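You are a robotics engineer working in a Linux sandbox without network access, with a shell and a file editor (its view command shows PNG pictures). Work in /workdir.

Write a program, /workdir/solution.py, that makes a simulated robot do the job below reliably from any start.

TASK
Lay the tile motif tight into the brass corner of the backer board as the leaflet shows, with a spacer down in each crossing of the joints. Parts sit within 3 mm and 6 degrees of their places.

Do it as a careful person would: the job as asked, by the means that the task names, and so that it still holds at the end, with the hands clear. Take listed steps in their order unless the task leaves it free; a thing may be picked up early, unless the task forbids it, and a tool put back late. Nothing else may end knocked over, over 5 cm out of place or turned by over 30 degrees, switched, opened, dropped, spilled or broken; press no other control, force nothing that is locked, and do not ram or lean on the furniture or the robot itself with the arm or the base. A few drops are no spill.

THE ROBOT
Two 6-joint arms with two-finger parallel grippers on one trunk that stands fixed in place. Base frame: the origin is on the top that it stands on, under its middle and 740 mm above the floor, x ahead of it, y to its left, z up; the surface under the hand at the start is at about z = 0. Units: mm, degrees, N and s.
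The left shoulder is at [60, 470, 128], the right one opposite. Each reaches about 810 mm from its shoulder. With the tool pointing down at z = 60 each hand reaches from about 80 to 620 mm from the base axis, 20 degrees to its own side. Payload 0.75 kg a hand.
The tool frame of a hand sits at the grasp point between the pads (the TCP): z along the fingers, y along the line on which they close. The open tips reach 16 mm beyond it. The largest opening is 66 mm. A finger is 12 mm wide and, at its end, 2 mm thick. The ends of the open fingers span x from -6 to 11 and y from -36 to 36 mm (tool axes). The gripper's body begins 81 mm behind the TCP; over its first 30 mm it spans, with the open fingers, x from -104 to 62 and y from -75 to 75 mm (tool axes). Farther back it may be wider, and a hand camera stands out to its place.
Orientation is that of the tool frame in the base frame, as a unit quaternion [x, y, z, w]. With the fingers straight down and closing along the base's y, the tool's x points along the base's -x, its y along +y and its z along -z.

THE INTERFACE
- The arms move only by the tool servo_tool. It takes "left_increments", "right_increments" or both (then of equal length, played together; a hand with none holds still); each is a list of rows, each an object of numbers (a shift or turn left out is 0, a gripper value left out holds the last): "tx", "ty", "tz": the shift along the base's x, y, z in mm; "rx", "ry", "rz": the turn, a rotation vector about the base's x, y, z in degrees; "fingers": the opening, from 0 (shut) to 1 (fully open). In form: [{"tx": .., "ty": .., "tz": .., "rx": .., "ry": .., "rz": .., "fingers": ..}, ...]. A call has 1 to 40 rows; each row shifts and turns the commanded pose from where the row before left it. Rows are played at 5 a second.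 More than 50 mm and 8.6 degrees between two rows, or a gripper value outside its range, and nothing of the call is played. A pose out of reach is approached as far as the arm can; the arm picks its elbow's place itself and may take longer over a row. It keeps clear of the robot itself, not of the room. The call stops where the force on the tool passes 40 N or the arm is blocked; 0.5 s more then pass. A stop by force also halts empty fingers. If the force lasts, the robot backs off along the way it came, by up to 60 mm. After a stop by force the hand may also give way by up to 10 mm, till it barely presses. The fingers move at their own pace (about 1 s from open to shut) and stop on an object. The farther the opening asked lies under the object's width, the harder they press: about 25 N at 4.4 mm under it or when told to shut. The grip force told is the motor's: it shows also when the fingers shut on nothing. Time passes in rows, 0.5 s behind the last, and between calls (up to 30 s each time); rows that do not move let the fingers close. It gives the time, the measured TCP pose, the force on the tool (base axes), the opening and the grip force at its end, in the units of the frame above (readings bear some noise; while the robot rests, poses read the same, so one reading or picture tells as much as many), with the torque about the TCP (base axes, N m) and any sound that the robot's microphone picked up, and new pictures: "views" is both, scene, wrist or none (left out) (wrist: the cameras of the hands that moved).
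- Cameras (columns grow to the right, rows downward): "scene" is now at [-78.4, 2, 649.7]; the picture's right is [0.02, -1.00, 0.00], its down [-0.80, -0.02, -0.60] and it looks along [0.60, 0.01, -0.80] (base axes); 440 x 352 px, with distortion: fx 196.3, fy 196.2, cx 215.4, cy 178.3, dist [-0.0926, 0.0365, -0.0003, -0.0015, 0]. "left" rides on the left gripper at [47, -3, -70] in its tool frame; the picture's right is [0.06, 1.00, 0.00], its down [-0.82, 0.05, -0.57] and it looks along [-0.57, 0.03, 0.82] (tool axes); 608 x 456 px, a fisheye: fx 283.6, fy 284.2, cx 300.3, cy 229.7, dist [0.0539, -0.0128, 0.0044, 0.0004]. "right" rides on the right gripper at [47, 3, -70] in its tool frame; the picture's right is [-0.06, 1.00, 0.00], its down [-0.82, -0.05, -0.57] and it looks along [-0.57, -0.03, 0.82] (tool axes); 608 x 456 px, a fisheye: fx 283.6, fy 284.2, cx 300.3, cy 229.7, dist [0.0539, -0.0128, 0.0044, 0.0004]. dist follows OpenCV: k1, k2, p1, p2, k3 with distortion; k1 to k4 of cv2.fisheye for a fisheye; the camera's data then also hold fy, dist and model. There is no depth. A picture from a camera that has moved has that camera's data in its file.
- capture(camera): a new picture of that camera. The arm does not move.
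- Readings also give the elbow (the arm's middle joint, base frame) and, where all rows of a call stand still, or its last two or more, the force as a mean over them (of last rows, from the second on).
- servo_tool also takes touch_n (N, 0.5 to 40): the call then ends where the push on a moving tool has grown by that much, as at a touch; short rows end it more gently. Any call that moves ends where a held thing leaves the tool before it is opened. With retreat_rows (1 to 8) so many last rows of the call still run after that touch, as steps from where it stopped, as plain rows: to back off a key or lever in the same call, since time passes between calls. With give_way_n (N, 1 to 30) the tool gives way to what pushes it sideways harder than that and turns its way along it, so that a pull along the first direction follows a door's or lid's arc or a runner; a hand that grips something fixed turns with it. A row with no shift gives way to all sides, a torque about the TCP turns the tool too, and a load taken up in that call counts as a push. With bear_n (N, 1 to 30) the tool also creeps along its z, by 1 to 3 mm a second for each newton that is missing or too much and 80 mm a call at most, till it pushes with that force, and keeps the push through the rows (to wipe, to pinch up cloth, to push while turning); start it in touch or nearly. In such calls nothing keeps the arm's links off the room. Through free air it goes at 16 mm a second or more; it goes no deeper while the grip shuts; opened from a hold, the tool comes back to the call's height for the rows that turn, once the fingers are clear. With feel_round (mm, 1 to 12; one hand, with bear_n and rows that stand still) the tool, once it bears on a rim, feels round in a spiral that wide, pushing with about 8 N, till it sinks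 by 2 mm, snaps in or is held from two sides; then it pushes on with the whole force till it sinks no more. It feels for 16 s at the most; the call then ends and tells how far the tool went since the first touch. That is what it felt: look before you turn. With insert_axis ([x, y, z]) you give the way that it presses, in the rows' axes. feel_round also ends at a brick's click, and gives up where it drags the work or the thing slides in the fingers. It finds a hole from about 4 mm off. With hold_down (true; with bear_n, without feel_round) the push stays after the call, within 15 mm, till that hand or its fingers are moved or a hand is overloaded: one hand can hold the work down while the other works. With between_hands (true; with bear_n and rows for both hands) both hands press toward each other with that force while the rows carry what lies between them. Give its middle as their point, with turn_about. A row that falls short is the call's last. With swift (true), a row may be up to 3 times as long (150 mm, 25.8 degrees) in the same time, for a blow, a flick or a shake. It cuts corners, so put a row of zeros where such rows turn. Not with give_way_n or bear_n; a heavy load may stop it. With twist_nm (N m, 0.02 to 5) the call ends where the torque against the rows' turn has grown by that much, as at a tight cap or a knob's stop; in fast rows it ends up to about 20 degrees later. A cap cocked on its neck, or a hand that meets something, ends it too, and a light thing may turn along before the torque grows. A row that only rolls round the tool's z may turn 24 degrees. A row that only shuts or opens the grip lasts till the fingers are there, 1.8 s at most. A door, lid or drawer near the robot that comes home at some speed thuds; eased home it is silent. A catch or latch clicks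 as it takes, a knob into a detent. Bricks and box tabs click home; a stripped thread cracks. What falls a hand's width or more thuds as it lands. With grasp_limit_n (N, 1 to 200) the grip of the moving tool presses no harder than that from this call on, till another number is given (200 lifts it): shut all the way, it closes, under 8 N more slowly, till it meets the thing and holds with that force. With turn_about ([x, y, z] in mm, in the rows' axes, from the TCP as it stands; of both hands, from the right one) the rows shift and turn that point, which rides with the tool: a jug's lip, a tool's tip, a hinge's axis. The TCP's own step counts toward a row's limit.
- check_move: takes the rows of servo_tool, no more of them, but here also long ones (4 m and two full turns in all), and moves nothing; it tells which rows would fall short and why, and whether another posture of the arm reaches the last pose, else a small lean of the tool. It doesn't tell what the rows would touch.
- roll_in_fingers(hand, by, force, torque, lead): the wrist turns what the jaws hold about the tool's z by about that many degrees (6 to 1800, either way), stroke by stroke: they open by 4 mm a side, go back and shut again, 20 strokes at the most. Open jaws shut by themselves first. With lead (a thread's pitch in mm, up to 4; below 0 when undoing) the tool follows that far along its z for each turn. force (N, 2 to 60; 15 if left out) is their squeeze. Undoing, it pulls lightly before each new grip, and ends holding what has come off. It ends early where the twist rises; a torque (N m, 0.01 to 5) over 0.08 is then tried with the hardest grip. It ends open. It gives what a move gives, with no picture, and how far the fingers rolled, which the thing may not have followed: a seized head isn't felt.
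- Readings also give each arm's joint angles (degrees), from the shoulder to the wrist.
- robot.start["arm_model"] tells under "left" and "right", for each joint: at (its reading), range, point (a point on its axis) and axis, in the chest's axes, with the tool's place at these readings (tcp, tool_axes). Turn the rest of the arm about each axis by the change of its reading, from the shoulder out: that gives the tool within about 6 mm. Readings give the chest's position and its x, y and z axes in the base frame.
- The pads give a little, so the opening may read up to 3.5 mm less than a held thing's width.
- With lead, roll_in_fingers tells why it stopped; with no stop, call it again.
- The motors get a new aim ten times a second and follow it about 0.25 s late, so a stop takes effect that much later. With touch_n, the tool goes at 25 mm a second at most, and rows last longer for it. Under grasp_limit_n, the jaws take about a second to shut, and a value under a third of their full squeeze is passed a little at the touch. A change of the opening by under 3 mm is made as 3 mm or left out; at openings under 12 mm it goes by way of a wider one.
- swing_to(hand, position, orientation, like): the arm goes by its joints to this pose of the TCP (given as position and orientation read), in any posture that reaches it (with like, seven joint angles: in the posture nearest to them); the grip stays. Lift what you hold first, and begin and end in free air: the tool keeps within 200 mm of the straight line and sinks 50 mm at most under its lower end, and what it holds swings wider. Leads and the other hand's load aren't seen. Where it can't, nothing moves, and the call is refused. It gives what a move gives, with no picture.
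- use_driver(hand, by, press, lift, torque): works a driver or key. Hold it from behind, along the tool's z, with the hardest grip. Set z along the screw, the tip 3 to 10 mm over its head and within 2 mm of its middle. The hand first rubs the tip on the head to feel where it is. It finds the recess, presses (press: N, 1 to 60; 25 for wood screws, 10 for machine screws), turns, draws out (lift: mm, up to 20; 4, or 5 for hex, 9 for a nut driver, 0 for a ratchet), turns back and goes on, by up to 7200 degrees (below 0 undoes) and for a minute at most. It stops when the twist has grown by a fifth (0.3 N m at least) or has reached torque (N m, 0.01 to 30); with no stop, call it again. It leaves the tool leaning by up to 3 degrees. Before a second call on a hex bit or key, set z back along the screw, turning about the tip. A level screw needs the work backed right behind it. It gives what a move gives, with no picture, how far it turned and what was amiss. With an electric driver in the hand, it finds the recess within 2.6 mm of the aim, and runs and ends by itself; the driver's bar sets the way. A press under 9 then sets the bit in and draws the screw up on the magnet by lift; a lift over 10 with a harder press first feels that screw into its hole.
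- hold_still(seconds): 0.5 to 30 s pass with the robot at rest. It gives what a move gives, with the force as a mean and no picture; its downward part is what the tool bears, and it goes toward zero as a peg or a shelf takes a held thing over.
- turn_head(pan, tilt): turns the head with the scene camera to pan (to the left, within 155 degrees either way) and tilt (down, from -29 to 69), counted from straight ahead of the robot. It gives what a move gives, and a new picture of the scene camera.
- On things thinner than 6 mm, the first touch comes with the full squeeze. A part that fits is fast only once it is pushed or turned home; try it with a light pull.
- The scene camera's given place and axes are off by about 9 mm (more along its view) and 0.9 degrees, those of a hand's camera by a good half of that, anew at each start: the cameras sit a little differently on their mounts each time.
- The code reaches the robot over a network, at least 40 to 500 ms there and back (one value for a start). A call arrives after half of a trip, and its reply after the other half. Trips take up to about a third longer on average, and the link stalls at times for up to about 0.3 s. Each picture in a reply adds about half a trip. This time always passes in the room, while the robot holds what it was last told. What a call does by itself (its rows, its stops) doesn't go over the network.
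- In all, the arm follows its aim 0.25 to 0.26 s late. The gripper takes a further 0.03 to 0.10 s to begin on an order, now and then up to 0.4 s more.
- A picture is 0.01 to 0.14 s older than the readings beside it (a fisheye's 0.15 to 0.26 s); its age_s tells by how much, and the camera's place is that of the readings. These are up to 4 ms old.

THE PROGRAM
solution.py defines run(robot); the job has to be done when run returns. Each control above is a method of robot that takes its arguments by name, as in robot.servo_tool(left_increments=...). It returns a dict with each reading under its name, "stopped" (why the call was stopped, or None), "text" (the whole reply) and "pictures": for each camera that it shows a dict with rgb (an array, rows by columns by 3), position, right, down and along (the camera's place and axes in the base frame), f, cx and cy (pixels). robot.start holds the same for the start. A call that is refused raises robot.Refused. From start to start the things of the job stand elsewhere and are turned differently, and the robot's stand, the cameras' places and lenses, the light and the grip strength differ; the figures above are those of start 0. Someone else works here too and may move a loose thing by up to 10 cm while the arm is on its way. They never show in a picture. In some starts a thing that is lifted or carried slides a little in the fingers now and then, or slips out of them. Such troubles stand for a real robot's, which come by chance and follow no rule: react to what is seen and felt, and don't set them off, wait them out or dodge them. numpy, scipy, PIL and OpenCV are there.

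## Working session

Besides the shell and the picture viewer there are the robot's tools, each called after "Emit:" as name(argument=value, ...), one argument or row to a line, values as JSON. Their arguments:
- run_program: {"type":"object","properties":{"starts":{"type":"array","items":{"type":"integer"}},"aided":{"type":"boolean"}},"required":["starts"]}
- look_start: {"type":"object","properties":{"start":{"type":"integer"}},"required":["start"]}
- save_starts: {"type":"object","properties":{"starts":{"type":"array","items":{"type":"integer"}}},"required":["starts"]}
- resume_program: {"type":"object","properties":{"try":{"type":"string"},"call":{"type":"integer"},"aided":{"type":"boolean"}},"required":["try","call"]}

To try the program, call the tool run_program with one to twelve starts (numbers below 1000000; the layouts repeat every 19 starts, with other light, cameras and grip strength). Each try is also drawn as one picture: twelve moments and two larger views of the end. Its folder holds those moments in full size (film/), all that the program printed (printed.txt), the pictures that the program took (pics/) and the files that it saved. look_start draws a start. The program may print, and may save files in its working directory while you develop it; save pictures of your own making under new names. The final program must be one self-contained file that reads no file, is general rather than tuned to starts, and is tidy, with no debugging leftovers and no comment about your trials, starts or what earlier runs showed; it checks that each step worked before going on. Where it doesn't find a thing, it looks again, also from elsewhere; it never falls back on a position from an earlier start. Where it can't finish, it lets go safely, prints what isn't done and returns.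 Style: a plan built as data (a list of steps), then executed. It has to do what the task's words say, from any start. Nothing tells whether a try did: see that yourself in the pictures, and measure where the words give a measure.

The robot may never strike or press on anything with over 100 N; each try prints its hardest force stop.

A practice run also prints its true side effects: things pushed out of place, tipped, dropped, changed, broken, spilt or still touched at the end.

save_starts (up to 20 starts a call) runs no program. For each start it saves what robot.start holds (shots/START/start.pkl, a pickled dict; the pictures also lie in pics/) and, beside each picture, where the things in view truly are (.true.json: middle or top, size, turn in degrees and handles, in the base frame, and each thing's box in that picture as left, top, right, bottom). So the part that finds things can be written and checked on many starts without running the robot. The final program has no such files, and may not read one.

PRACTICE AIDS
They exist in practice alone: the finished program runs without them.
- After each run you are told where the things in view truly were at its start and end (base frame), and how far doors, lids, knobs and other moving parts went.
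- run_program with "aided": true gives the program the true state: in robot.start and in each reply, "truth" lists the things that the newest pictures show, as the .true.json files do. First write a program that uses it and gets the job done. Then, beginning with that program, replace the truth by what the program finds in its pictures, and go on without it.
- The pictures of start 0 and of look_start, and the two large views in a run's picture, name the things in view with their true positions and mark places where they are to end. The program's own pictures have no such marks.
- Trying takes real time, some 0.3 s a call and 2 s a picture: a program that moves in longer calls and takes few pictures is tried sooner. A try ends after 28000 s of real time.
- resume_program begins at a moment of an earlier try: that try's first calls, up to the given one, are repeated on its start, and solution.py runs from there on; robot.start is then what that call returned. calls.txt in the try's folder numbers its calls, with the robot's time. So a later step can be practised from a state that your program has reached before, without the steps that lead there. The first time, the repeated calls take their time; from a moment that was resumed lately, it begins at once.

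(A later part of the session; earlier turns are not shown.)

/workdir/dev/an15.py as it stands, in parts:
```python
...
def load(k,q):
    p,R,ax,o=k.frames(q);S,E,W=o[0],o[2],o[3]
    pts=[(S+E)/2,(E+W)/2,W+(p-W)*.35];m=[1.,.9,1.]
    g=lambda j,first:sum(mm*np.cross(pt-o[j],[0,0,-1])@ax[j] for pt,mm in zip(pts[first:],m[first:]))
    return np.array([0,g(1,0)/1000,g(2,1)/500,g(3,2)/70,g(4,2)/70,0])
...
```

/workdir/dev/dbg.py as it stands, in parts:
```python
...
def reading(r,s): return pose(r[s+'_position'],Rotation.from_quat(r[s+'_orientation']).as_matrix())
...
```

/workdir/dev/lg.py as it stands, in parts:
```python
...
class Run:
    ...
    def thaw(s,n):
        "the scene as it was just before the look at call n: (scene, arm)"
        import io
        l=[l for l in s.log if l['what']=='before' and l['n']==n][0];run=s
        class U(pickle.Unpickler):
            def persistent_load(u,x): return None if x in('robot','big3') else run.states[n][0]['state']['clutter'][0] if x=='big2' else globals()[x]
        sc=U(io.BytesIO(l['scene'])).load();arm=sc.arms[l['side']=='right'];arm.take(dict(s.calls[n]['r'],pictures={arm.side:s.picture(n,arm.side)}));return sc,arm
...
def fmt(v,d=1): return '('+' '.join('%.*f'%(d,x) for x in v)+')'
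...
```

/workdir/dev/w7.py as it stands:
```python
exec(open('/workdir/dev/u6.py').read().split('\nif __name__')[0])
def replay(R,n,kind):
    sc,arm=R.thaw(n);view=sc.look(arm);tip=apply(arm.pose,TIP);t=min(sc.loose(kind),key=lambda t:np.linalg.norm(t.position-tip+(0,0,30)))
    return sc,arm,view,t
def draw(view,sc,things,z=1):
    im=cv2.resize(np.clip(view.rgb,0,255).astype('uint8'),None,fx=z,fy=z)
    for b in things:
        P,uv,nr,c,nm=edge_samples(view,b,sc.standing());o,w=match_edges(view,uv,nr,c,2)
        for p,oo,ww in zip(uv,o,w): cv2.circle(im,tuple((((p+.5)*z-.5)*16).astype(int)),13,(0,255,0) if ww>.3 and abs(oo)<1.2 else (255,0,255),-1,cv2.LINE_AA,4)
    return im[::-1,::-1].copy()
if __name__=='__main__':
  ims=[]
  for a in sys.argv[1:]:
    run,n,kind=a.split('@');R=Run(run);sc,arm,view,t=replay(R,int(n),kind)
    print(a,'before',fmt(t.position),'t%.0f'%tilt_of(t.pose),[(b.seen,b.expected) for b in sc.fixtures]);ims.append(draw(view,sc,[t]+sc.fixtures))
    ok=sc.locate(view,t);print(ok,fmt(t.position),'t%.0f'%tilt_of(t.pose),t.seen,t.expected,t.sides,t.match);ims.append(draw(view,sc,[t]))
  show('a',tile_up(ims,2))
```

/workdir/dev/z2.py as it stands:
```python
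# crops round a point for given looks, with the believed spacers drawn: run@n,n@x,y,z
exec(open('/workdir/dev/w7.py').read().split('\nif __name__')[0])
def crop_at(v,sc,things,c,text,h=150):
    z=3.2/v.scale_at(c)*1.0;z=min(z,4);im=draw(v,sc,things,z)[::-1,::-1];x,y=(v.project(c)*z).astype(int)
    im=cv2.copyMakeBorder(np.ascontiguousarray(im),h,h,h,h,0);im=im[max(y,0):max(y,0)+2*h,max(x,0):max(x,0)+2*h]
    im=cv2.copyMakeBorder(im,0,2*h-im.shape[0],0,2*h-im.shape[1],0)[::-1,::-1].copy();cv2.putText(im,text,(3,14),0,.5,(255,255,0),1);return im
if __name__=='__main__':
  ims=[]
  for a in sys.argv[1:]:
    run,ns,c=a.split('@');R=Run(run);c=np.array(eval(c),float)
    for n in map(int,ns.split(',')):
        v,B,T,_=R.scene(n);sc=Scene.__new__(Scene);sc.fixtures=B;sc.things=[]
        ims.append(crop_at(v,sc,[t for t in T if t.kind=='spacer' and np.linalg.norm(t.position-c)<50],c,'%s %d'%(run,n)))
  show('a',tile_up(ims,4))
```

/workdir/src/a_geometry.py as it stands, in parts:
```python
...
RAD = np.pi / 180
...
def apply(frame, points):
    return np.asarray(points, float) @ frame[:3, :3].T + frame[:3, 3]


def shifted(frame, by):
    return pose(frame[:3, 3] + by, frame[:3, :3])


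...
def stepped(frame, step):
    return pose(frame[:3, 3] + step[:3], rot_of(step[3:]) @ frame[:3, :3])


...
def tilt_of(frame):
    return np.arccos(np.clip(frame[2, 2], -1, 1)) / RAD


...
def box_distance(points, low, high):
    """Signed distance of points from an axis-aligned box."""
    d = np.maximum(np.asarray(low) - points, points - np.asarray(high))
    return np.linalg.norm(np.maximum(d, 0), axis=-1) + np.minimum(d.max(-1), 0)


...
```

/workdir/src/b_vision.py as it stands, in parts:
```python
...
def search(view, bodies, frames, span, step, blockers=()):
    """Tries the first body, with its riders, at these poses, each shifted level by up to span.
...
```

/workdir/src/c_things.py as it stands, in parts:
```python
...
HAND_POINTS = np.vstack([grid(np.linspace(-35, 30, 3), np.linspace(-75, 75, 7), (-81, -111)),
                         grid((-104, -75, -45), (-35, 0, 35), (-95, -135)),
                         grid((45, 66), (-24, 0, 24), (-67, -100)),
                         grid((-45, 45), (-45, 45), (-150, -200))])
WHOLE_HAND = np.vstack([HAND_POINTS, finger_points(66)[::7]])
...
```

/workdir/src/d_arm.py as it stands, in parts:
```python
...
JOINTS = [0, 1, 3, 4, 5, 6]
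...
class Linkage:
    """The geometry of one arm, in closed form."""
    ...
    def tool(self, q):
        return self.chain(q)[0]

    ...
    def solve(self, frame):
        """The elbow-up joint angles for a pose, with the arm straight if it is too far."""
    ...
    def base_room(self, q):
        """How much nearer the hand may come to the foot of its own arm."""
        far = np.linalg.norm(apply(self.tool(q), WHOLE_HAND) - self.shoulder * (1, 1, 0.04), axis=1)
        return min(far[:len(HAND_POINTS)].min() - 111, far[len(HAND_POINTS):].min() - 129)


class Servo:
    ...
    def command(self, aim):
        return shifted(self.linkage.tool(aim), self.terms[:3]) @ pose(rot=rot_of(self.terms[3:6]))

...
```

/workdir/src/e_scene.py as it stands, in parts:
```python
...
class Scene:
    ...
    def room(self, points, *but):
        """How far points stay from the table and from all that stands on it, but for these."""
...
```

View /workdir/view/a.png

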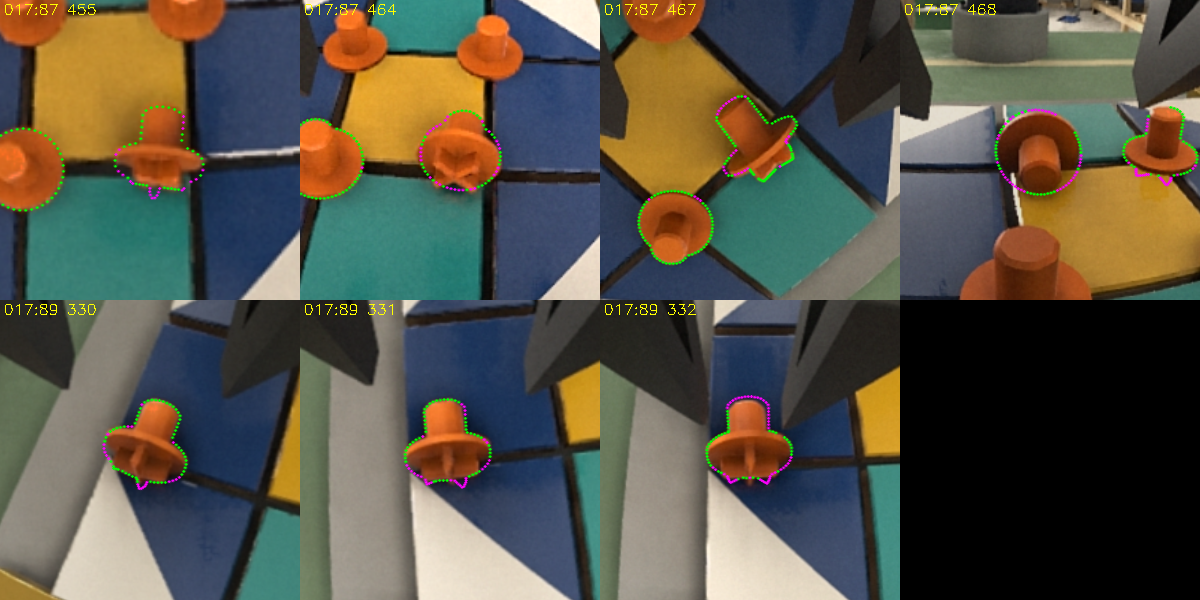

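```bash
cd /workdir && cat dev/y5.py; python3 dev/z2.py '017:86@438,439,444,449,456,459,467,468@322,-18,45'; python3 dev/lg.py tb 017 | grep '^86'
```

```text
# replay looks in sequence (things carried over), with the scene upset
exec(open('/workdir/dev/y4.py').read().split('\nif __name__')[0])
run,n0,n1=sys.argv[1:4];R=Run(run);keep=None;ims=[];c=np.array(eval(sys.argv[4]),float)
for n in sorted(R.states):
    if not int(n0)<=n<=int(n1) or R.states[n][0]['what']!='look' or not any('look_from' in s for s in R.calls[n]['stack']): continue
    sc,arm=R.thaw(n);sc.upset=True
    if keep is not None: sc.things=[t for t in sc.things if t.parent is not None]+keep
    v=sc.look(arm);sc.update(v);keep=sc.loose()
    near=[t for t in keep if np.linalg.norm(t.position-c)<80]
    print(n,sc.lacking(),[(t.kind,fmt(t.position,0),'t%.0f'%tilt_of(t.pose),t.seen,t.expected) for t in near])
    uv=v.project(c[None])
    if v.shows(uv)[0]:
        im=draw(v,sc,near,2)[::-1,::-1];h=200;im=cv2.copyMakeBorder(np.ascontiguousarray(im),h,h,h,h,0);x,y=(uv[0]*2).astype(int);im=im[y:y+2*h,x:x+2*h][::-1,::-1].copy();cv2.putText(im,str(n),(3,14),0,.5,(255,255,0),1);ims.append(im)
show('a',tile_up(ims[:6],3))
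86 194 lay_tile (2, 1)>place_tile (2, 1) test drop
86 263 set_spacer (0, 0) test drop
86 326 set_spacer (0, 1) test drop
86 392 set_spacer (1, 0) test drop
86 443 set_spacer (1, 1)>fetch_spacer (1, 1)>at_hand no spacer part is to be seen
86 467 set_spacer (1, 1)>fetch_spacer (1, 1)>at_hand no spacer part is to be seen
86 491 set_spacer (1, 1)>fetch_spacer (1, 1)>at_hand no spacer part is to be seen
86 502 set_spacer (1, 1)>fetch_spacer (1, 1)>take_spacer>find_again a spacer part is not where it was
86 527 set_spacer (1, 1)>fetch_spacer (1, 1)>at_hand no spacer part is to be seen
86 551 set_spacer (1, 1)>fetch_spacer (1, 1)>at_hand no spacer part is to be seen
86 575 set_spacer (1, 1)>fetch_spacer (1, 1)>at_hand no spacer part is to be seen
```

View /workdir/view/a.png

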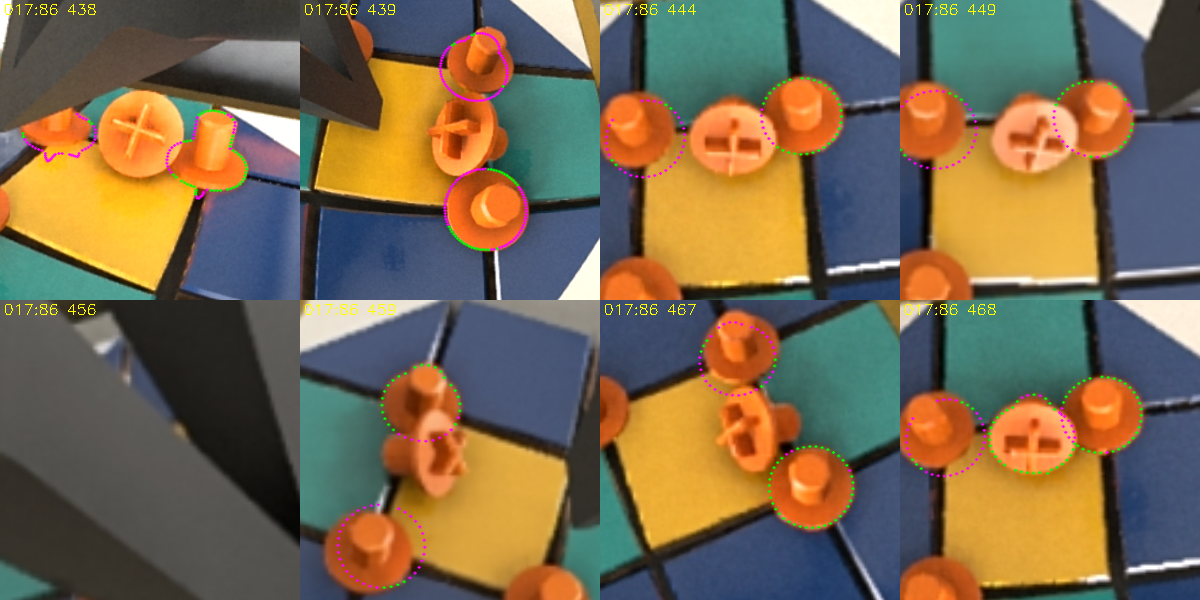

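```bash
cd /workdir && python3 dev/lg.py tr 017:87 143 200; cat dev/y8.py; cat dev/u6.py | head -40
```

```text
143 l push_tile r5 o66.0 g0 F(-2 3 -2) 
144 l cruise r10 o66.0 g0 F(1 -1 2) tip(-52.7 0.9 52.4) B161/184 bl/b(-53.4 -1.2 36.0) y0.2 t0.0 93/126
145 l poise_fin r6 o66.0 g0 F(1 -2 2) tip(-53.9 0.8 39.1) B147/168 bl/b(-53.4 -1.2 36.0) y0.1 t0.0 97/138
146 l stroke r2 o54.0 g0 F(0 -2 0) tip(-54.8 0.3 37.8) B143/151 bl/b(-53.6 -0.7 36.0) y-0.2 t0.0 109/127
147 l push_tile r2 o66.0 g0 F(-0 -1 1) 
148 l push_tile r5 o66.0 g0 F(0 0 -5) tip(-55.6 0.8 58.1) B143/151 bl/b(-53.6 -0.7 36.0) y-0.2 t0.0 109/127
149 l cruise r13 o66.0 g0 F(3 -5 0) tip(-317.5 -176.2 53.5) B8/9 ye/l(-315.6 -161.5 17.3) y-7.1 t20.1 105/105
150 l take_tile r5 o66.0 g0 F(3 -4 0) tip(-317.6 -176.2 53.5) B8/9 ye/l(-315.6 -161.5 17.3) y-7.1 t20.1 105/105
   !! the left arm stopped short: out of reach
151 l free_hand r6 o66.0 g0 F(0 -2 -3) 
152 l cruise r10 o66.0 g0 F(-4 -1 -2) 
153 r cruise r16 o66.0 g0 F(-5 -10 -3) tip(30.3 -20.9 160.3) B208/209 co/b(55.1 52.8 36.0) y-0.2 t0.0 61/72
154 r cruise r12 o66.0 g0 F(3 6 2) tip(304.6 -105.1 159.8) B28/28 te/l(321.7 -85.0 33.6) y-0.8 t0.0 62/62
155 r cruise r8 o66.0 g0 F(-5 -2 -2) tip(314.9 11.9 161.9) B34/36 sp/l(293.7 13.3 31.0) y-35.2 t0.3 28/28 m0.94
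156 r cruise r8 o66.0 g0 F(-7 -2 -2) tip(314.8 120.4 161.7) B35/35 sp/l(293.5 12.8 31.0) y-35.1 t0.3 28/28 m0.94
157 r cruise r11 o66.0 g0 F(5 2 1) 
158 l cruise r15 o66.0 g0 F(-5 9 -2) tip(-29.2 -22.0 162.1) B199/202 bl/b(-53.3 -0.7 36.0) y-0.1 t0.0 60/62
159 l cruise r12 o66.0 g0 F(3 -5 1) tip(-273.8 -108.8 164.4) B62/66 co/l(-335.0 -88.4 21.8) y-7.4 t0.1 74/76
160 l cruise r8 o66.0 g0 F(-4 1 -2) tip(-288.1 12.5 163.3) B139/142 co/l(-335.6 -89.0 21.8) y-7.3 t0.1 74/76
161 l cruise r8 o66.0 g0 F(-6 2 -2) tip(-285.8 122.2 162.4) B55/57 co/l(-335.7 -88.9 21.8) y-7.3 t0.1 74/76
162 l cruise r16 o66.0 g0 F(3 -3 0) tip(-315.0 -165.6 58.0) B0/0 ye/l(-316.5 -162.2 17.3) y-6.9 t19.0 85/100
163 l take_tile r5 o66.0 g0 F(-0 -1 2) tip(-314.3 -157.0 34.7) B0/0 ye/l(-316.5 -162.2 17.3) y-6.9 t19.0 85/100
   !! the left arm stopped short: out of reach
164 l free_hand r6 o66.0 g0 F(0 -2 -4) 
165 l cruise r14 o66.0 g0 F(-4 0 -2) 
166 r cruise r16 o66.0 g0 F(-4 -8 -3) tip(31.0 -23.4 160.8) B211/212 co/b(54.9 53.2 36.0) y-0.3 t0.0 66/70
167 r cruise r12 o66.0 g0 F(3 4 1) tip(303.8 -104.4 161.6) B29/29 te/l(321.7 -85.0 33.6) y-0.6 t0.0 62/62
168 r cruise r8 o66.0 g0 F(-4 -2 -2) tip(313.5 12.3 160.7) B32/34 sp/l(292.9 15.2 23.9) y0.3 t0.5 28/28 m0.94
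169 r cruise r8 o66.0 g0 F(-6 -1 -3) tip(313.7 121.5 161.9) B34/35 sp/l(292.8 14.4 23.9) y0.3 t0.5 28/28 m0.94
170 r cruise r11 o66.0 g0 F(5 2 2) 
171 l cruise r16 o66.0 g0 F(-4 7 -2) tip(-30.8 -23.4 163.1) B211/214 bl/b(-53.3 -0.6 36.0) y-0.0 t0.0 60/62
172 l cruise r12 o66.0 g0 F(3 -4 2) tip(-275.6 -106.7 163.4) B68/68 co/l(-335.0 -88.5 21.9) y-7.4 t0.1 75/77
173 l cruise r8 o66.0 g0 F(-4 3 -1) tip(-286.3 10.5 163.3) B141/142 co/l(-335.6 -88.8 21.9) y-7.3 t0.1 75/77
174 l cruise r8 o66.0 g0 F(-6 3 -3) tip(-285.8 120.1 162.8) B56/57 co/l(-335.7 -88.6 21.9) y-7.4 t0.1 75/77
175 l cruise r17 o66.0 g0 F(2 -5 0) tip(-314.3 -164.5 57.1) B0/0 ye/l(-316.7 -162.0 17.2) y-7.1 t18.8 100/100
176 l take_tile r5 o66.0 g0 F(-1 -0 4) tip(-313.2 -162.6 55.2) B0/0 ye/l(-316.7 -162.0 17.2) y-7.1 t18.8 100/100
   !! the left arm stopped short: out of reach
177 l free_hand r6 o66.0 g0 F(1 -1 -4) 
178 l cruise r20 o66.0 g0 F(-4 -0 -3) 
179 r cruise r16 o66.0 g0 F(-5 -9 -3) tip(30.5 -23.8 160.5) B210/214 co/b(54.9 53.2 36.0) y-0.3 t0.0 63/70
180 r cruise r12 o66.0 g0 F(2 5 1) tip(303.5 -106.1 162.0) B29/29 te/l(321.7 -84.7 33.7) y-0.8 t0.0 61/61
181 r cruise r8 o66.0 g0 F(-4 -3 -0) tip(313.5 12.1 161.5) B32/34 sp/l(293.0 15.2 23.9) y-0.6 t0.4 28/28 m0.94
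182 r cruise r8 o66.0 g0 F(-6 -2 -1) tip(313.6 121.5 162.0) B35/35 sp/l(292.9 14.3 23.9) y-0.6 t0.4 28/28 m0.94
183 r cruise r11 o66.0 g0 F(5 0 1) 
184 l cruise r15 o66.0 g0 F(-3 7 -3) tip(-31.0 -23.7 165.2) B212/214 bl/b(-53.3 -0.6 36.0) y-0.1 t0.0 62/62
185 l cruise r12 o66.0 g0 F(3 -4 1) tip(-275.6 -109.5 164.6) B63/66 co/l(-335.1 -88.4 21.9) y-7.3 t0.1 74/76
186 l cruise r8 o66.0 g0 F(-5 2 -3) tip(-287.1 10.8 164.2) B144/144 co/l(-335.7 -88.8 21.9) y-7.3 t0.1 74/76
187 l cruise r8 o66.0 g0 F(-7 2 -2) tip(-286.7 121.0 162.6) B60/60 co/l(-335.7 -88.6 21.9) y-7.3 t0.1 74/76
188 l cruise r13 o66.0 g0 F(4 -3 1) tip(-314.4 -163.5 58.4) B8/9 ye/l(-316.2 -161.6 17.7) y-7.1 t19.6 107/107
189 l take_tile r5 o66.0 g0 F(-0 -0 4) tip(-314.9 -153.6 28.6) B2/4 ye/l(-316.3 -161.5 17.6) y-7.2 t18.5 137/140
190 l close_on r5 o66.0 g0 F(0 0 2) 
191 l close_on r2 o49.0 g32 F(0 -0 5) 
192 l close_on r6 o49.0 g33 F(1 -1 -5) tip(-315.8 -148.7 44.2) B0/0 ye/l(-316.8 -160.8 47.5) y-6.9 t17.1 121/129
193 l cruise r14 o49.0 g33 F(0 -0 2) tip(-7.7 -10.5 58.0) B132/133 ye/l(2.8 -10.6 64.9) y-0.1 t0.1 127/130
194 l lower r6 o49.0 g33 F(-0 -0 2) tip(-8.0 -8.7 42.9) B112/117 ye/l(2.5 -8.8 49.8) y-0.2 t0.2 125/130
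195 l lower r5 o49.0 g33 F(0 -0 8) tip(-8.0 -8.2 28.9) B87/99 ye/l(2.5 -8.4 35.9) y-0.1 t0.3 130/130
196 l let_go r2 o54.2 g1 F(-1 1 8) 
197 l let_go r8 o53.9 g0 F(-0 -0 -4) tip(-9.1 -7.5 51.8) B134/134 ye/l(2.7 -7.5 35.6) y-0.2 t0.0 129/129
198 l cruise r15 o65.9 g0 F(1 -2 3) tip(3.3 -5.4 54.1) B97/98 ye/b(2.7 -7.6 36.0) y-0.4 t0.0 118/126
199 l poise_fin r6 o65.9 g0 F(1 -2 1) tip(2.6 -5.9 40.0) B81/87 ye/b(2.7 -7.7 36.0) y-0.2 t0.0 127/138
200 l push_tile r3 o65.9 g0 F(1 -3 3) 
# why is there no grip?  run@n x,y
exec(open('/workdir/dev/u6.py').read().split('\nif __name__')[0])
run,n=sys.argv[1].split('@');w=tiler_at(Run(run),int(n));sc=w.scene;c=np.array(eval(sys.argv[2]),float)
tile=min(sc.loose(),key=lambda t:np.linalg.norm(t.position[:2]-c));print(fmt(tile.position),tilt_of(tile.pose),[(fmt(b.position,0),round(yaw_of(b.pose))) for b in sc.boards],'clutter',sc.clutter.depth(tile.position))
rows=[]
for arm,way,lean,aside in itertools.product(w.arms,ANY_WAY,range(-138,139,6),(0,12,-12,17,-17)):
    for extra,opening,depth in TILE_HOLDS:
        f=tile.pose@tile_grip(way,lean,depth,aside)
        if f[2,2]>-.5: continue
        st=arm.strain(f)+arm.strain(raised(f,40))
        if not np.isfinite(st): continue
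        body=sc.room(apply(f,HAND_POINTS));P=np.vstack([apply(raised(f,z),finger_points(opening)) for z in(0,10)]);tips=sc.room(P,tile)
        who=min([(P[:,2].min(),'table'),(sc.clutter.distance(P).min(),'clutter')]+[(b.distance(P).min(),getattr(b,'kind',None) or 'board%d'%sc.fixtures.index(b)) for b in sc.standing(tile)])[1]
        rows.append((min(tips-.5,body-8),arm.side,way,lean,aside,opening,depth,round(st,1),round(body,1),round(tips,1),who))
rows.sort(reverse=True)
for r in rows[:int(sys.argv[3]) if len(sys.argv)>3 else 12]: print(r[1:])
exec(open('/workdir/dev/s1.py').read().split('\nif __name__')[0])
def tiler_at(R,n):
    "Tiler with the scene as after the last state at or before call n"
    m=max(k for k in R.states if k<=n and R.states[k][0]['what']=='look')
    nxt=[l['n'] for l in R.log if l['what']=='before' and l['n']>m]
    sc,arm=R.thaw(nxt[0] if nxt else m)
    T=Tiler.__new__(Tiler);T.scene=sc;T.backer=sc.backer;T.arms=sc.arms;T.closed_up=set();return T
def things(sc):
    for t in sc.things: print('  ',t.kind,t.slot,'loose' if t.parent is None else 'laid' if t.parent is sc.backer else 'held',fmt(t.position,0),'t%.0f'%tilt_of(t.pose),'y%.0f'%yaw_of(t.pose),'az%.0f'%(np.arctan2(t.pose[1,2],t.pose[0,2])/RAD),'m%.2f'%t.match,'%d/%d'%(t.seen,t.expected))
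if __name__=='__main__':
    for a in sys.argv[1:]:
        run,n=a.split('@');T=tiler_at(Run(run),int(n));print(a);things(T.scene)
```

```bash
cd /workdir && cat > dev/z3.py <<'E'
exec(open('/workdir/dev/lg.py').read().split('\nif __name__')[0])
R=Run(sys.argv[1])
for n in map(int,sys.argv[2].split(',')):
    c=R.calls[n];side=[k for k in c['kw'] if 'incr' in k][0].split('_')[0];L=Linkage(R.start,side)
    print(n,[l for l in c['r']['text'].split('\n') if 'reach' in l or 'short' in l][:3])
    q=np.array(c['r'][side+'_joint angles'])[JOINTS];print('   q',fmt(q),'room',fmt(L.room(q)),'base',round(L.base_room(q),1),'pos',c['r'][side+'_position'],'tilt',round(tilt_of(L.tool(q))), 'yaw',round(np.arctan2(*-L.tool(q)[1::-1,0])/RAD))
    print('   rows',fmt(np.sum([[r.get(k,0) for k in('tx','ty','tz','rx','ry','rz')] for r in c['kw'][side+'_increments']],0)))
print(L.limits,L.shoulder)
E
python3 dev/z3.py 017:87 149,150,162,163,175,176,188,189,190
```

```text
149 []
   q (56.5 -25.2 147.2 1.4 65.6 47.8) room (111.5 71.8 23.8 166.6 53.4 120.2) base 4.4 pos [141.8, 338.8, 67.9] tilt 172 yaw -8
   rows (-173.5 264.8 -26.4 0.0 15.0 83.6)
150 ["left hand out of reach, approached as far as the arm can: row 1 (row 1: the arm would meet the robot's body; short by 11.0 mm and 0.0 degrees)"]
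   q (56.5 -25.3 147.2 1.4 65.6 47.8) room (111.5 71.7 23.8 166.6 53.4 120.2) base 4.6 pos [141.7, 338.9, 67.9] tilt 172 yaw -8
   rows (11.3 0.4 -29.0 -0.2 -0.7 -0.5)
162 []
   q (56.2 -26.1 146.6 1.0 65.7 -132.5) room (111.8 70.9 24.4 167.0 53.3 35.5) base 14.6 pos [145.4, 336.4, 72.8] tilt 174 yaw 172
   rows (-293.1 25.9 -106.0 -9.0 11.0 -186.5)
163 ["left hand out of reach, approached as far as the arm can: row 3 (row 3: the arm would meet the robot's body; short by 6.0 mm and 0.0 degrees)"]
   q (53.2 -21.2 148.3 1.8 59.4 -136.2) room (114.8 75.8 22.7 166.2 47.4 31.8) base 11.0 pos [153.7, 335.7, 49.6] tilt 173 yaw 172
   rows (11.2 2.0 -33.1 0.7 1.9 0.4)
175 []
   q (68.5 -31.6 151.0 -10.0 61.0 -115.2) room (99.5 65.4 20.0 158.0 49.0 52.8) base 12.1 pos [144.9, 336.8, 70.4] tilt 171 yaw 171
   rows (-292.6 27.7 -108.4 8.8 6.1 -186.7)
176 ["left hand out of reach, approached as far as the arm can: row 1 (row 1: the arm would meet the robot's body; short by 8.0 mm and 1.0 degrees)"]
   q (67.9 -31.5 151.3 -10.0 59.8 -115.7) room (100.1 65.5 19.7 158.0 47.8 52.3) base 13.0 pos [146.8, 335.9, 68.4] tilt 171 yaw 171
   rows (10.4 2.7 -32.8 1.0 2.0 0.4)
188 []
   q (53.5 -24.7 145.6 1.4 65.4 44.7) room (114.5 72.3 25.4 166.6 53.4 123.3) base 16.3 pos [153.9, 335.5, 72.6] tilt 174 yaw -8
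   rows (-284.7 25.6 -106.9 1.6 3.9 -6.6)
189 []
   q (51.4 -18.9 148.1 0.9 57.3 42.6) room (116.6 78.1 22.9 167.1 45.3 125.4) base 11.6 pos [163.6, 336.1, 43.1] tilt 173 yaw -8
   rows (10.5 2.4 -32.8 1.4 0.8 -0.1)
190 []
   q (49.4 -15.2 148.5 1.9 53.9 39.8) room (118.6 78.2 22.5 166.1 41.9 128.2) base 12.5 pos [168.0, 336.0, 29.3] tilt 173 yaw -8
   rows (4.4 0.5 -13.4 -0.4 1.3 0.1)
[[-168.00  168.00]
 [ -97.00   63.00]
 [  36.00  171.00]
 [-168.00  168.00]
 [  12.00  119.00]
 [-168.00  168.00]] [  59.90  469.70  128.20]
```

```bash
cd /workdir && ls dev; ls runs/011*; grep -l "check_move" dev/*.py; for f in $(grep -l "check_move" dev/*.py); do echo "== $f"; cat $f; done; grep -l "011" dev/*.py
```

```text
an1.py
an10.py
an11.py
an12.py
an13.py
an14.py
an15.py
an16.py
an17.py
an2.py
an3.py
an4.py
an5.py
an6.py
an7.py
an8.py
an9.py
build.py
cal.pkl
crop.py
dbg.py
ed.py
exp11.py
exp12.py
exp15.py
exp16.py
exp7.py
handeye.pkl
harness.py
kin.py
lg.py
lib0.py
lib1.py
m1.py
m2.py
m3.py
m4.py
mock.py
mon.py
mont.py
q1.py
q2.py
q3.py
q4.py
q5.py
r1.py
s1.py
s2.py
s3.py
s4.py
s5.py
s6.py
s7.py
s8.py
s9.py
t1.py
t2.py
t3.py
t4.py
t5.py
t6.py
u1.py
u2.py
u3.py
u4.py
u5.py
u6.py
u7.py
v0.py
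v1.py
v2.py
v3.py
v4.py
w1.py
w2.py
w3.py
w4.py
w5.py
w6.py
w7.py
w8.py
w9.py
x1.py
y1.py
y2.py
y3.py
y4.py
y5.py
y6.py
y7.py
y8.py
z1.py
z1s.py
z2.py
z3.py
runs/011_start0:
calls.txt
film
film.png
log.pkl
pics
printed.txt
solution.py

runs/011_start11:
calls.txt
film
film.png
log.pkl
pics
printed.txt
solution.py

runs/011_start9:
calls.txt
film
film.png
log.pkl
pics
printed.txt
solution.py
dev/exp11.py
== dev/exp11.py


# ---- experiment: where the hand meets the robot's body
import pickle
def run(robot):
    rng = np.random.default_rng(int(abs(robot.start["left_position"][0] * 1000 + robot.start["right_position"][1] * 77)))
    out = []
    arms = [Arm(robot, s) for s in ("left", "right")]
    for arm in arms:
        arm.move(pose((270, -440 * arm.linkage.sign, 200), pointing_down(0)), step=36)
    for arm in arms:
        s = -arm.linkage.sign
        arm.move(pose((240, 300 * s, 150), pointing_down(0)), step=36)
        k = 0
        while k < 260:
            f = pose((rng.uniform(100, 300), s * rng.uniform(150, 520), rng.choice([rng.uniform(20, 80), rng.uniform(80, 200)], p=[.7, .3])), pointing_down(rng.uniform(0, 360), rng.uniform(-45, 45)) @ rot_x(rng.uniform(-15, 15)))
            q = arm.linkage.solve(f)
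            if arm.linkage.room(q).min() < 0 or q[2] < 128: continue
            k += 1
            q0 = arm.linkage.solve(arm.command)
            mids = [arm.command] + [arm.linkage.tool(np.r_[q0[:3] + (q[:3] - q0[:3]) * a, q0[3:] + (q[3:] - q0[3:]) * b]) for a, b in ((0, .33), (0, .66), (0, 1), (.5, 1), (.8, 1), (1, 1))]
            rows = [dict(zip(("tx", "ty", "tz", "rx", "ry", "rz"), map(float, step_between(a, b)))) for a, b in zip(mids, mids[1:])]
            try:
                r = robot.check_move(**{arm.side + "_increments": rows})
                out.append((arm.side, mids, r["text"]))
            except robot.Refused as e:
                out.append((arm.side, mids, "REFUSED " + str(e)))
        arm.move(pose((270, -440 * arm.linkage.sign, 200), pointing_down(0)), step=36)
    pickle.dump(out, open("log.pkl", "wb"))
dev/w2.py
```

```bash
cd /workdir && cat dev/w2.py; cat dev/w3.py | head -40; python3 - <<'E'
import pickle
o=pickle.load(open('/workdir/runs/011_start0/log.pkl','rb'))
for x in o[:6]: print(x[0],x[1][-1][:3,3].round(),x[2][:400])
E
```

```text
exec(open('/workdir/dev/dbg.py').read())
import re,collections
D=[]
for d in sorted(glob.glob('/workdir/runs/011_start*')):
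    st=start_of(int(d.split('start')[1]))
    for side,mids,text in pickle.load(open(d+'/log.pkl','rb')):
        D.append((Linkage(st,side),mids,text))
if __name__=='__main__':
    c=collections.Counter(re.sub(r'[-\d.]+','#',t) for _,_,t in D)
    for k,v in c.most_common(12): print(v,k[:400])
    for L,m,t in D[:8]: print(round(L.base_room(L.solve(m[-1]))),t[:300])
exec(open('/workdir/dev/w2.py').read().split('\nif __name__')[0])
rows=[]
for L,m,t in D:
    q=L.solve(m[-1]);P=apply(L.tool(q),WHOLE_HAND)-L.shoulder;d=np.hypot(np.hypot(P[:,0],P[:,1])-55,np.maximum(P[:,2]+98,0))-84;i=d.argmin()
    sh=re.search(r'short by ([\d.]+)',t);bad='short' in t
    rows.append((d[i],bad,float(sh.group(1)) if bad and 'row 6 (' in t else np.nan,i,*WHOLE_HAND[i],P[i,2]+128,np.arctan2(P[i,1],P[i,0])/RAD*-L.sign))
A=np.array(rows,float)
for a in range(-30,20,4):
    s=(A[:,0]>=a)&(A[:,0]<a+4);f=s&(A[:,6]>-66)
    print(a,s.sum(),'bad',A[s,1].sum(),'| finger-limited',f.sum(),'bad',A[f,1].sum())
for r in A[(A[:,0]>-22)&(A[:,0]<4)&(A[:,6]>-66)&(A[:,7]<45)][:50]: print(fmt(r,0) if 'fmt' in dir() else np.round(r))
left [203. 241.  68.] every row is in reach
left [233. 518.  39.] every row is in reach
left [223. 273. 120.] every row is in reach
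left [255. 227.  30.] every row is in reach
left [139. 464.  87.] left hand would fall short: row 6 (row 6: the arm would meet the robot's body; short by 34.0 mm and 3.0 degrees; no clear posture reaches the last pose from here)
left [233. 390.  38.] every row is in reach
```

```bash
cd /workdir && cat > dev/z4.py <<'E'
exec(open('/workdir/dev/w2.py').read().split('\nif __name__')[0])
rows=[]
for L,m,t in D:
    q=L.solve(m[-1]);far=np.linalg.norm(apply(L.tool(q),WHOLE_HAND)-L.shoulder*(1,1,.04),axis=1);n=len(HAND_POINTS)
    first=re.search(r'row (\d)',t);bad='short' in t
    rows.append((far[:n].min()-111,far[n:].min()-129,bad,int(first.group(1)) if bad and first else 0))
A=np.array(rows,float);r=A[:,:2].min(1)
for a in range(-16,40,4):
    s=(r>=a)&(r<a+4);f=s&(A[:,1]<A[:,0]);b=s&~f
    print(a,'body-limited',b.sum(),'bad',A[b,2].sum(),'| finger-limited',f.sum(),'bad',A[f,2].sum())
exec(open('/workdir/dev/lg.py').read().split('\nif __name__')[0])
R=Run('017:87');L=Linkage(R.start,'left')
for n in (150,163,176,189):
    sc,arm=R.thaw(n-1);c=arm.command;out=[]
    for row in R.calls[n]['kw']['left_increments'][:3]:
        c=stepped(c,np.array([row.get(k,0) for k in('tx','ty','tz','rx','ry','rz')]));far=np.linalg.norm(apply(c,WHOLE_HAND)-L.shoulder*(1,1,.04),axis=1)
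        out.append(fmt(c[:3,3],0)+fmt((far[:len(HAND_POINTS)].min()-111,far[len(HAND_POINTS):].min()-129)))
    print(n,'cmd',fmt(arm.command[:3,3]),'read',fmt(arm.reading[:3,3]),*out)
E
python3 dev/z4.py
```

```text
-16 body-limited 5 bad 5.0 | finger-limited 21 bad 19.0
-12 body-limited 5 bad 2.0 | finger-limited 23 bad 21.0
-8 body-limited 6 bad 4.0 | finger-limited 19 bad 15.0
-4 body-limited 5 bad 3.0 | finger-limited 33 bad 16.0
0 body-limited 2 bad 0.0 | finger-limited 30 bad 9.0
4 body-limited 8 bad 1.0 | finger-limited 39 bad 4.0
8 body-limited 7 bad 0.0 | finger-limited 24 bad 1.0
12 body-limited 14 bad 1.0 | finger-limited 30 bad 4.0
16 body-limited 6 bad 1.0 | finger-limited 29 bad 0.0
20 body-limited 8 bad 0.0 | finger-limited 25 bad 0.0
24 body-limited 10 bad 0.0 | finger-limited 31 bad 3.0
28 body-limited 4 bad 0.0 | finger-limited 23 bad 0.0
32 body-limited 7 bad 0.0 | finger-limited 33 bad 1.0
36 body-limited 4 bad 0.0 | finger-limited 32 bad 0.0
150 cmd (140.9 338.2 59.9) read (141.8 338.8 67.9) (145 340 50)(48.4 -1.8) (148 339 40)(41.9 -1.8) (152 339 31)(36.0 -0.9)
163 cmd (145.2 336.1 73.0) read (145.4 336.4 72.8) (149 338 59)(58.4 9.4) (153 338 50)(52.1 7.8) (156 338 40)(46.4 7.0)
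176 cmd (144.6 335.1 74.6) read (144.9 336.8 70.4) (148 337 61)(47.1 9.0) (151 337 51)(40.4 7.1) (155 338 42)(34.2 5.9)
189 cmd (153.2 333.0 76.2) read (153.9 335.5 72.6) (157 335 63)(64.0 13.7) (160 335 53)(57.6 12.4) (164 335 43)(51.8 11.8)
```

```bash
cd /workdir && cat > dev/z5.py <<'E'
exec(open('/workdir/dev/w2.py').read().split('\nif __name__')[0])
from scipy.optimize import minimize
F=[];Y=[]
for L,m,t in D:
    bad='short' in t
    if bad and 'row 6 (' not in t and L.base_room(L.solve(m[-1]))>10: continue
    f=shifted(m[-1],-L.shoulder*(1,1,0));M=np.diag([1,-L.sign,1,1.]);f=M@f@M;F.append(f);Y.append(bad)
F=np.array(F);Y=np.array(Y,float);near=np.linalg.norm(F[:,:2,3],axis=1)<230;F=F[near];Y=Y[near];print(len(Y),Y.sum())
def pts(P): return np.einsum('nij,kj->nki',F[:,:3,:3],P)+F[:,None,:3,3]
W=pts(WHOLE_HAND);n=len(HAND_POINTS)
far=np.linalg.norm(W-(0,0,5),axis=2);cur=np.minimum(far[:,:n].min(1)-111,far[:,n:].min(1)-129)
def loss(d): return np.logaddexp(0,np.where(Y>0,d,-d)/2.5).sum()
print('current',loss(cur),((cur<0)!=Y).sum())
def m1(p):  # two spheres on the tool, capsule on the base
    P=pts(np.array([[p[0],0,p[1]],[p[5],0,p[6]]]));z=np.maximum(P[...,2]-p[2],0)
    return (np.sqrt((P[...,0]-p[8])**2+(P[...,1]-p[9])**2+z**2)-[p[3],p[7]]).min(1)
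def m2(p):  # spheres, box
    P=pts(np.array([[p[0],0,p[1]],[p[5],0,p[6]]]))
    return (box_distance(P,(-300,-p[9],-300),(p[8],p[4],p[2]))-[p[3],p[7]]).min(1)
def m3(p):  # two finger spheres + body, box
    P=pts(np.array([[p[0],p[10],p[1]],[p[0],-p[10],p[1]],[p[5],p[11],p[6]],[p[5],-p[11],p[6]]]))
    return (box_distance(P,(-300,-p[9],-300),(p[8],p[4],p[2]))-[p[3],p[3],p[7],p[7]]).min(1)
def m4(p):
    P=pts(np.array([[p[0],p[10],p[1]],[p[0],-p[10],p[1]],[p[5],p[11],p[6]],[p[5],-p[11],p[6]]]));z=np.maximum(P[...,2]-p[2],0)
    return (np.sqrt((P[...,0]-p[8])**2+(P[...,1]-p[9])**2+z**2)-[p[3],p[3],p[7],p[7]]).min(1)
rng=np.random.default_rng(0)
for m,p0 in((m1,[0,-10,10,160,0,0,-100,150,0,0]),(m2,[0,-10,40,90,60,0,-100,90,60,60]),(m3,[0,-10,40,60,60,0,-100,60,60,60,30,40]),(m4,[0,-10,10,130,0,0,-100,120,0,0,30,40])):
    best=min((minimize(lambda p:loss(m(p)),np.array(p0)+rng.normal(0,12,len(p0)),method='Powell',options=dict(maxfev=4000)) for _ in range(5)),key=lambda r:r.fun)
    print(m.__name__,round(best.fun,1),((m(best.x)<0)!=Y).sum(),best.x.round())
E
timeout 500 python3 dev/z5.py
```

```text
1124 422.0
current 180.73215510064776 50
m1 252.6 71 [  -3.00  -42.00   -8.00  213.00  -15.00  -88.00 -101.00  161.00  -27.00   17.00]
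m2 252.8 78 [ -3.00 -41.00 -32.00 251.00 -41.00 -40.00 -91.00 235.00 -50.00 -40.00]
m3 168.5 56 [   1.00  -28.00   12.00  166.00  -11.00  -18.00 -164.00  219.00  -12.00  -16.00   33.00    0.00]
m4 177.6 52 [   0.00  -34.00   10.00  173.00   -8.00 -103.00 -101.00  122.00  -16.00   11.00   29.00   23.00]
```

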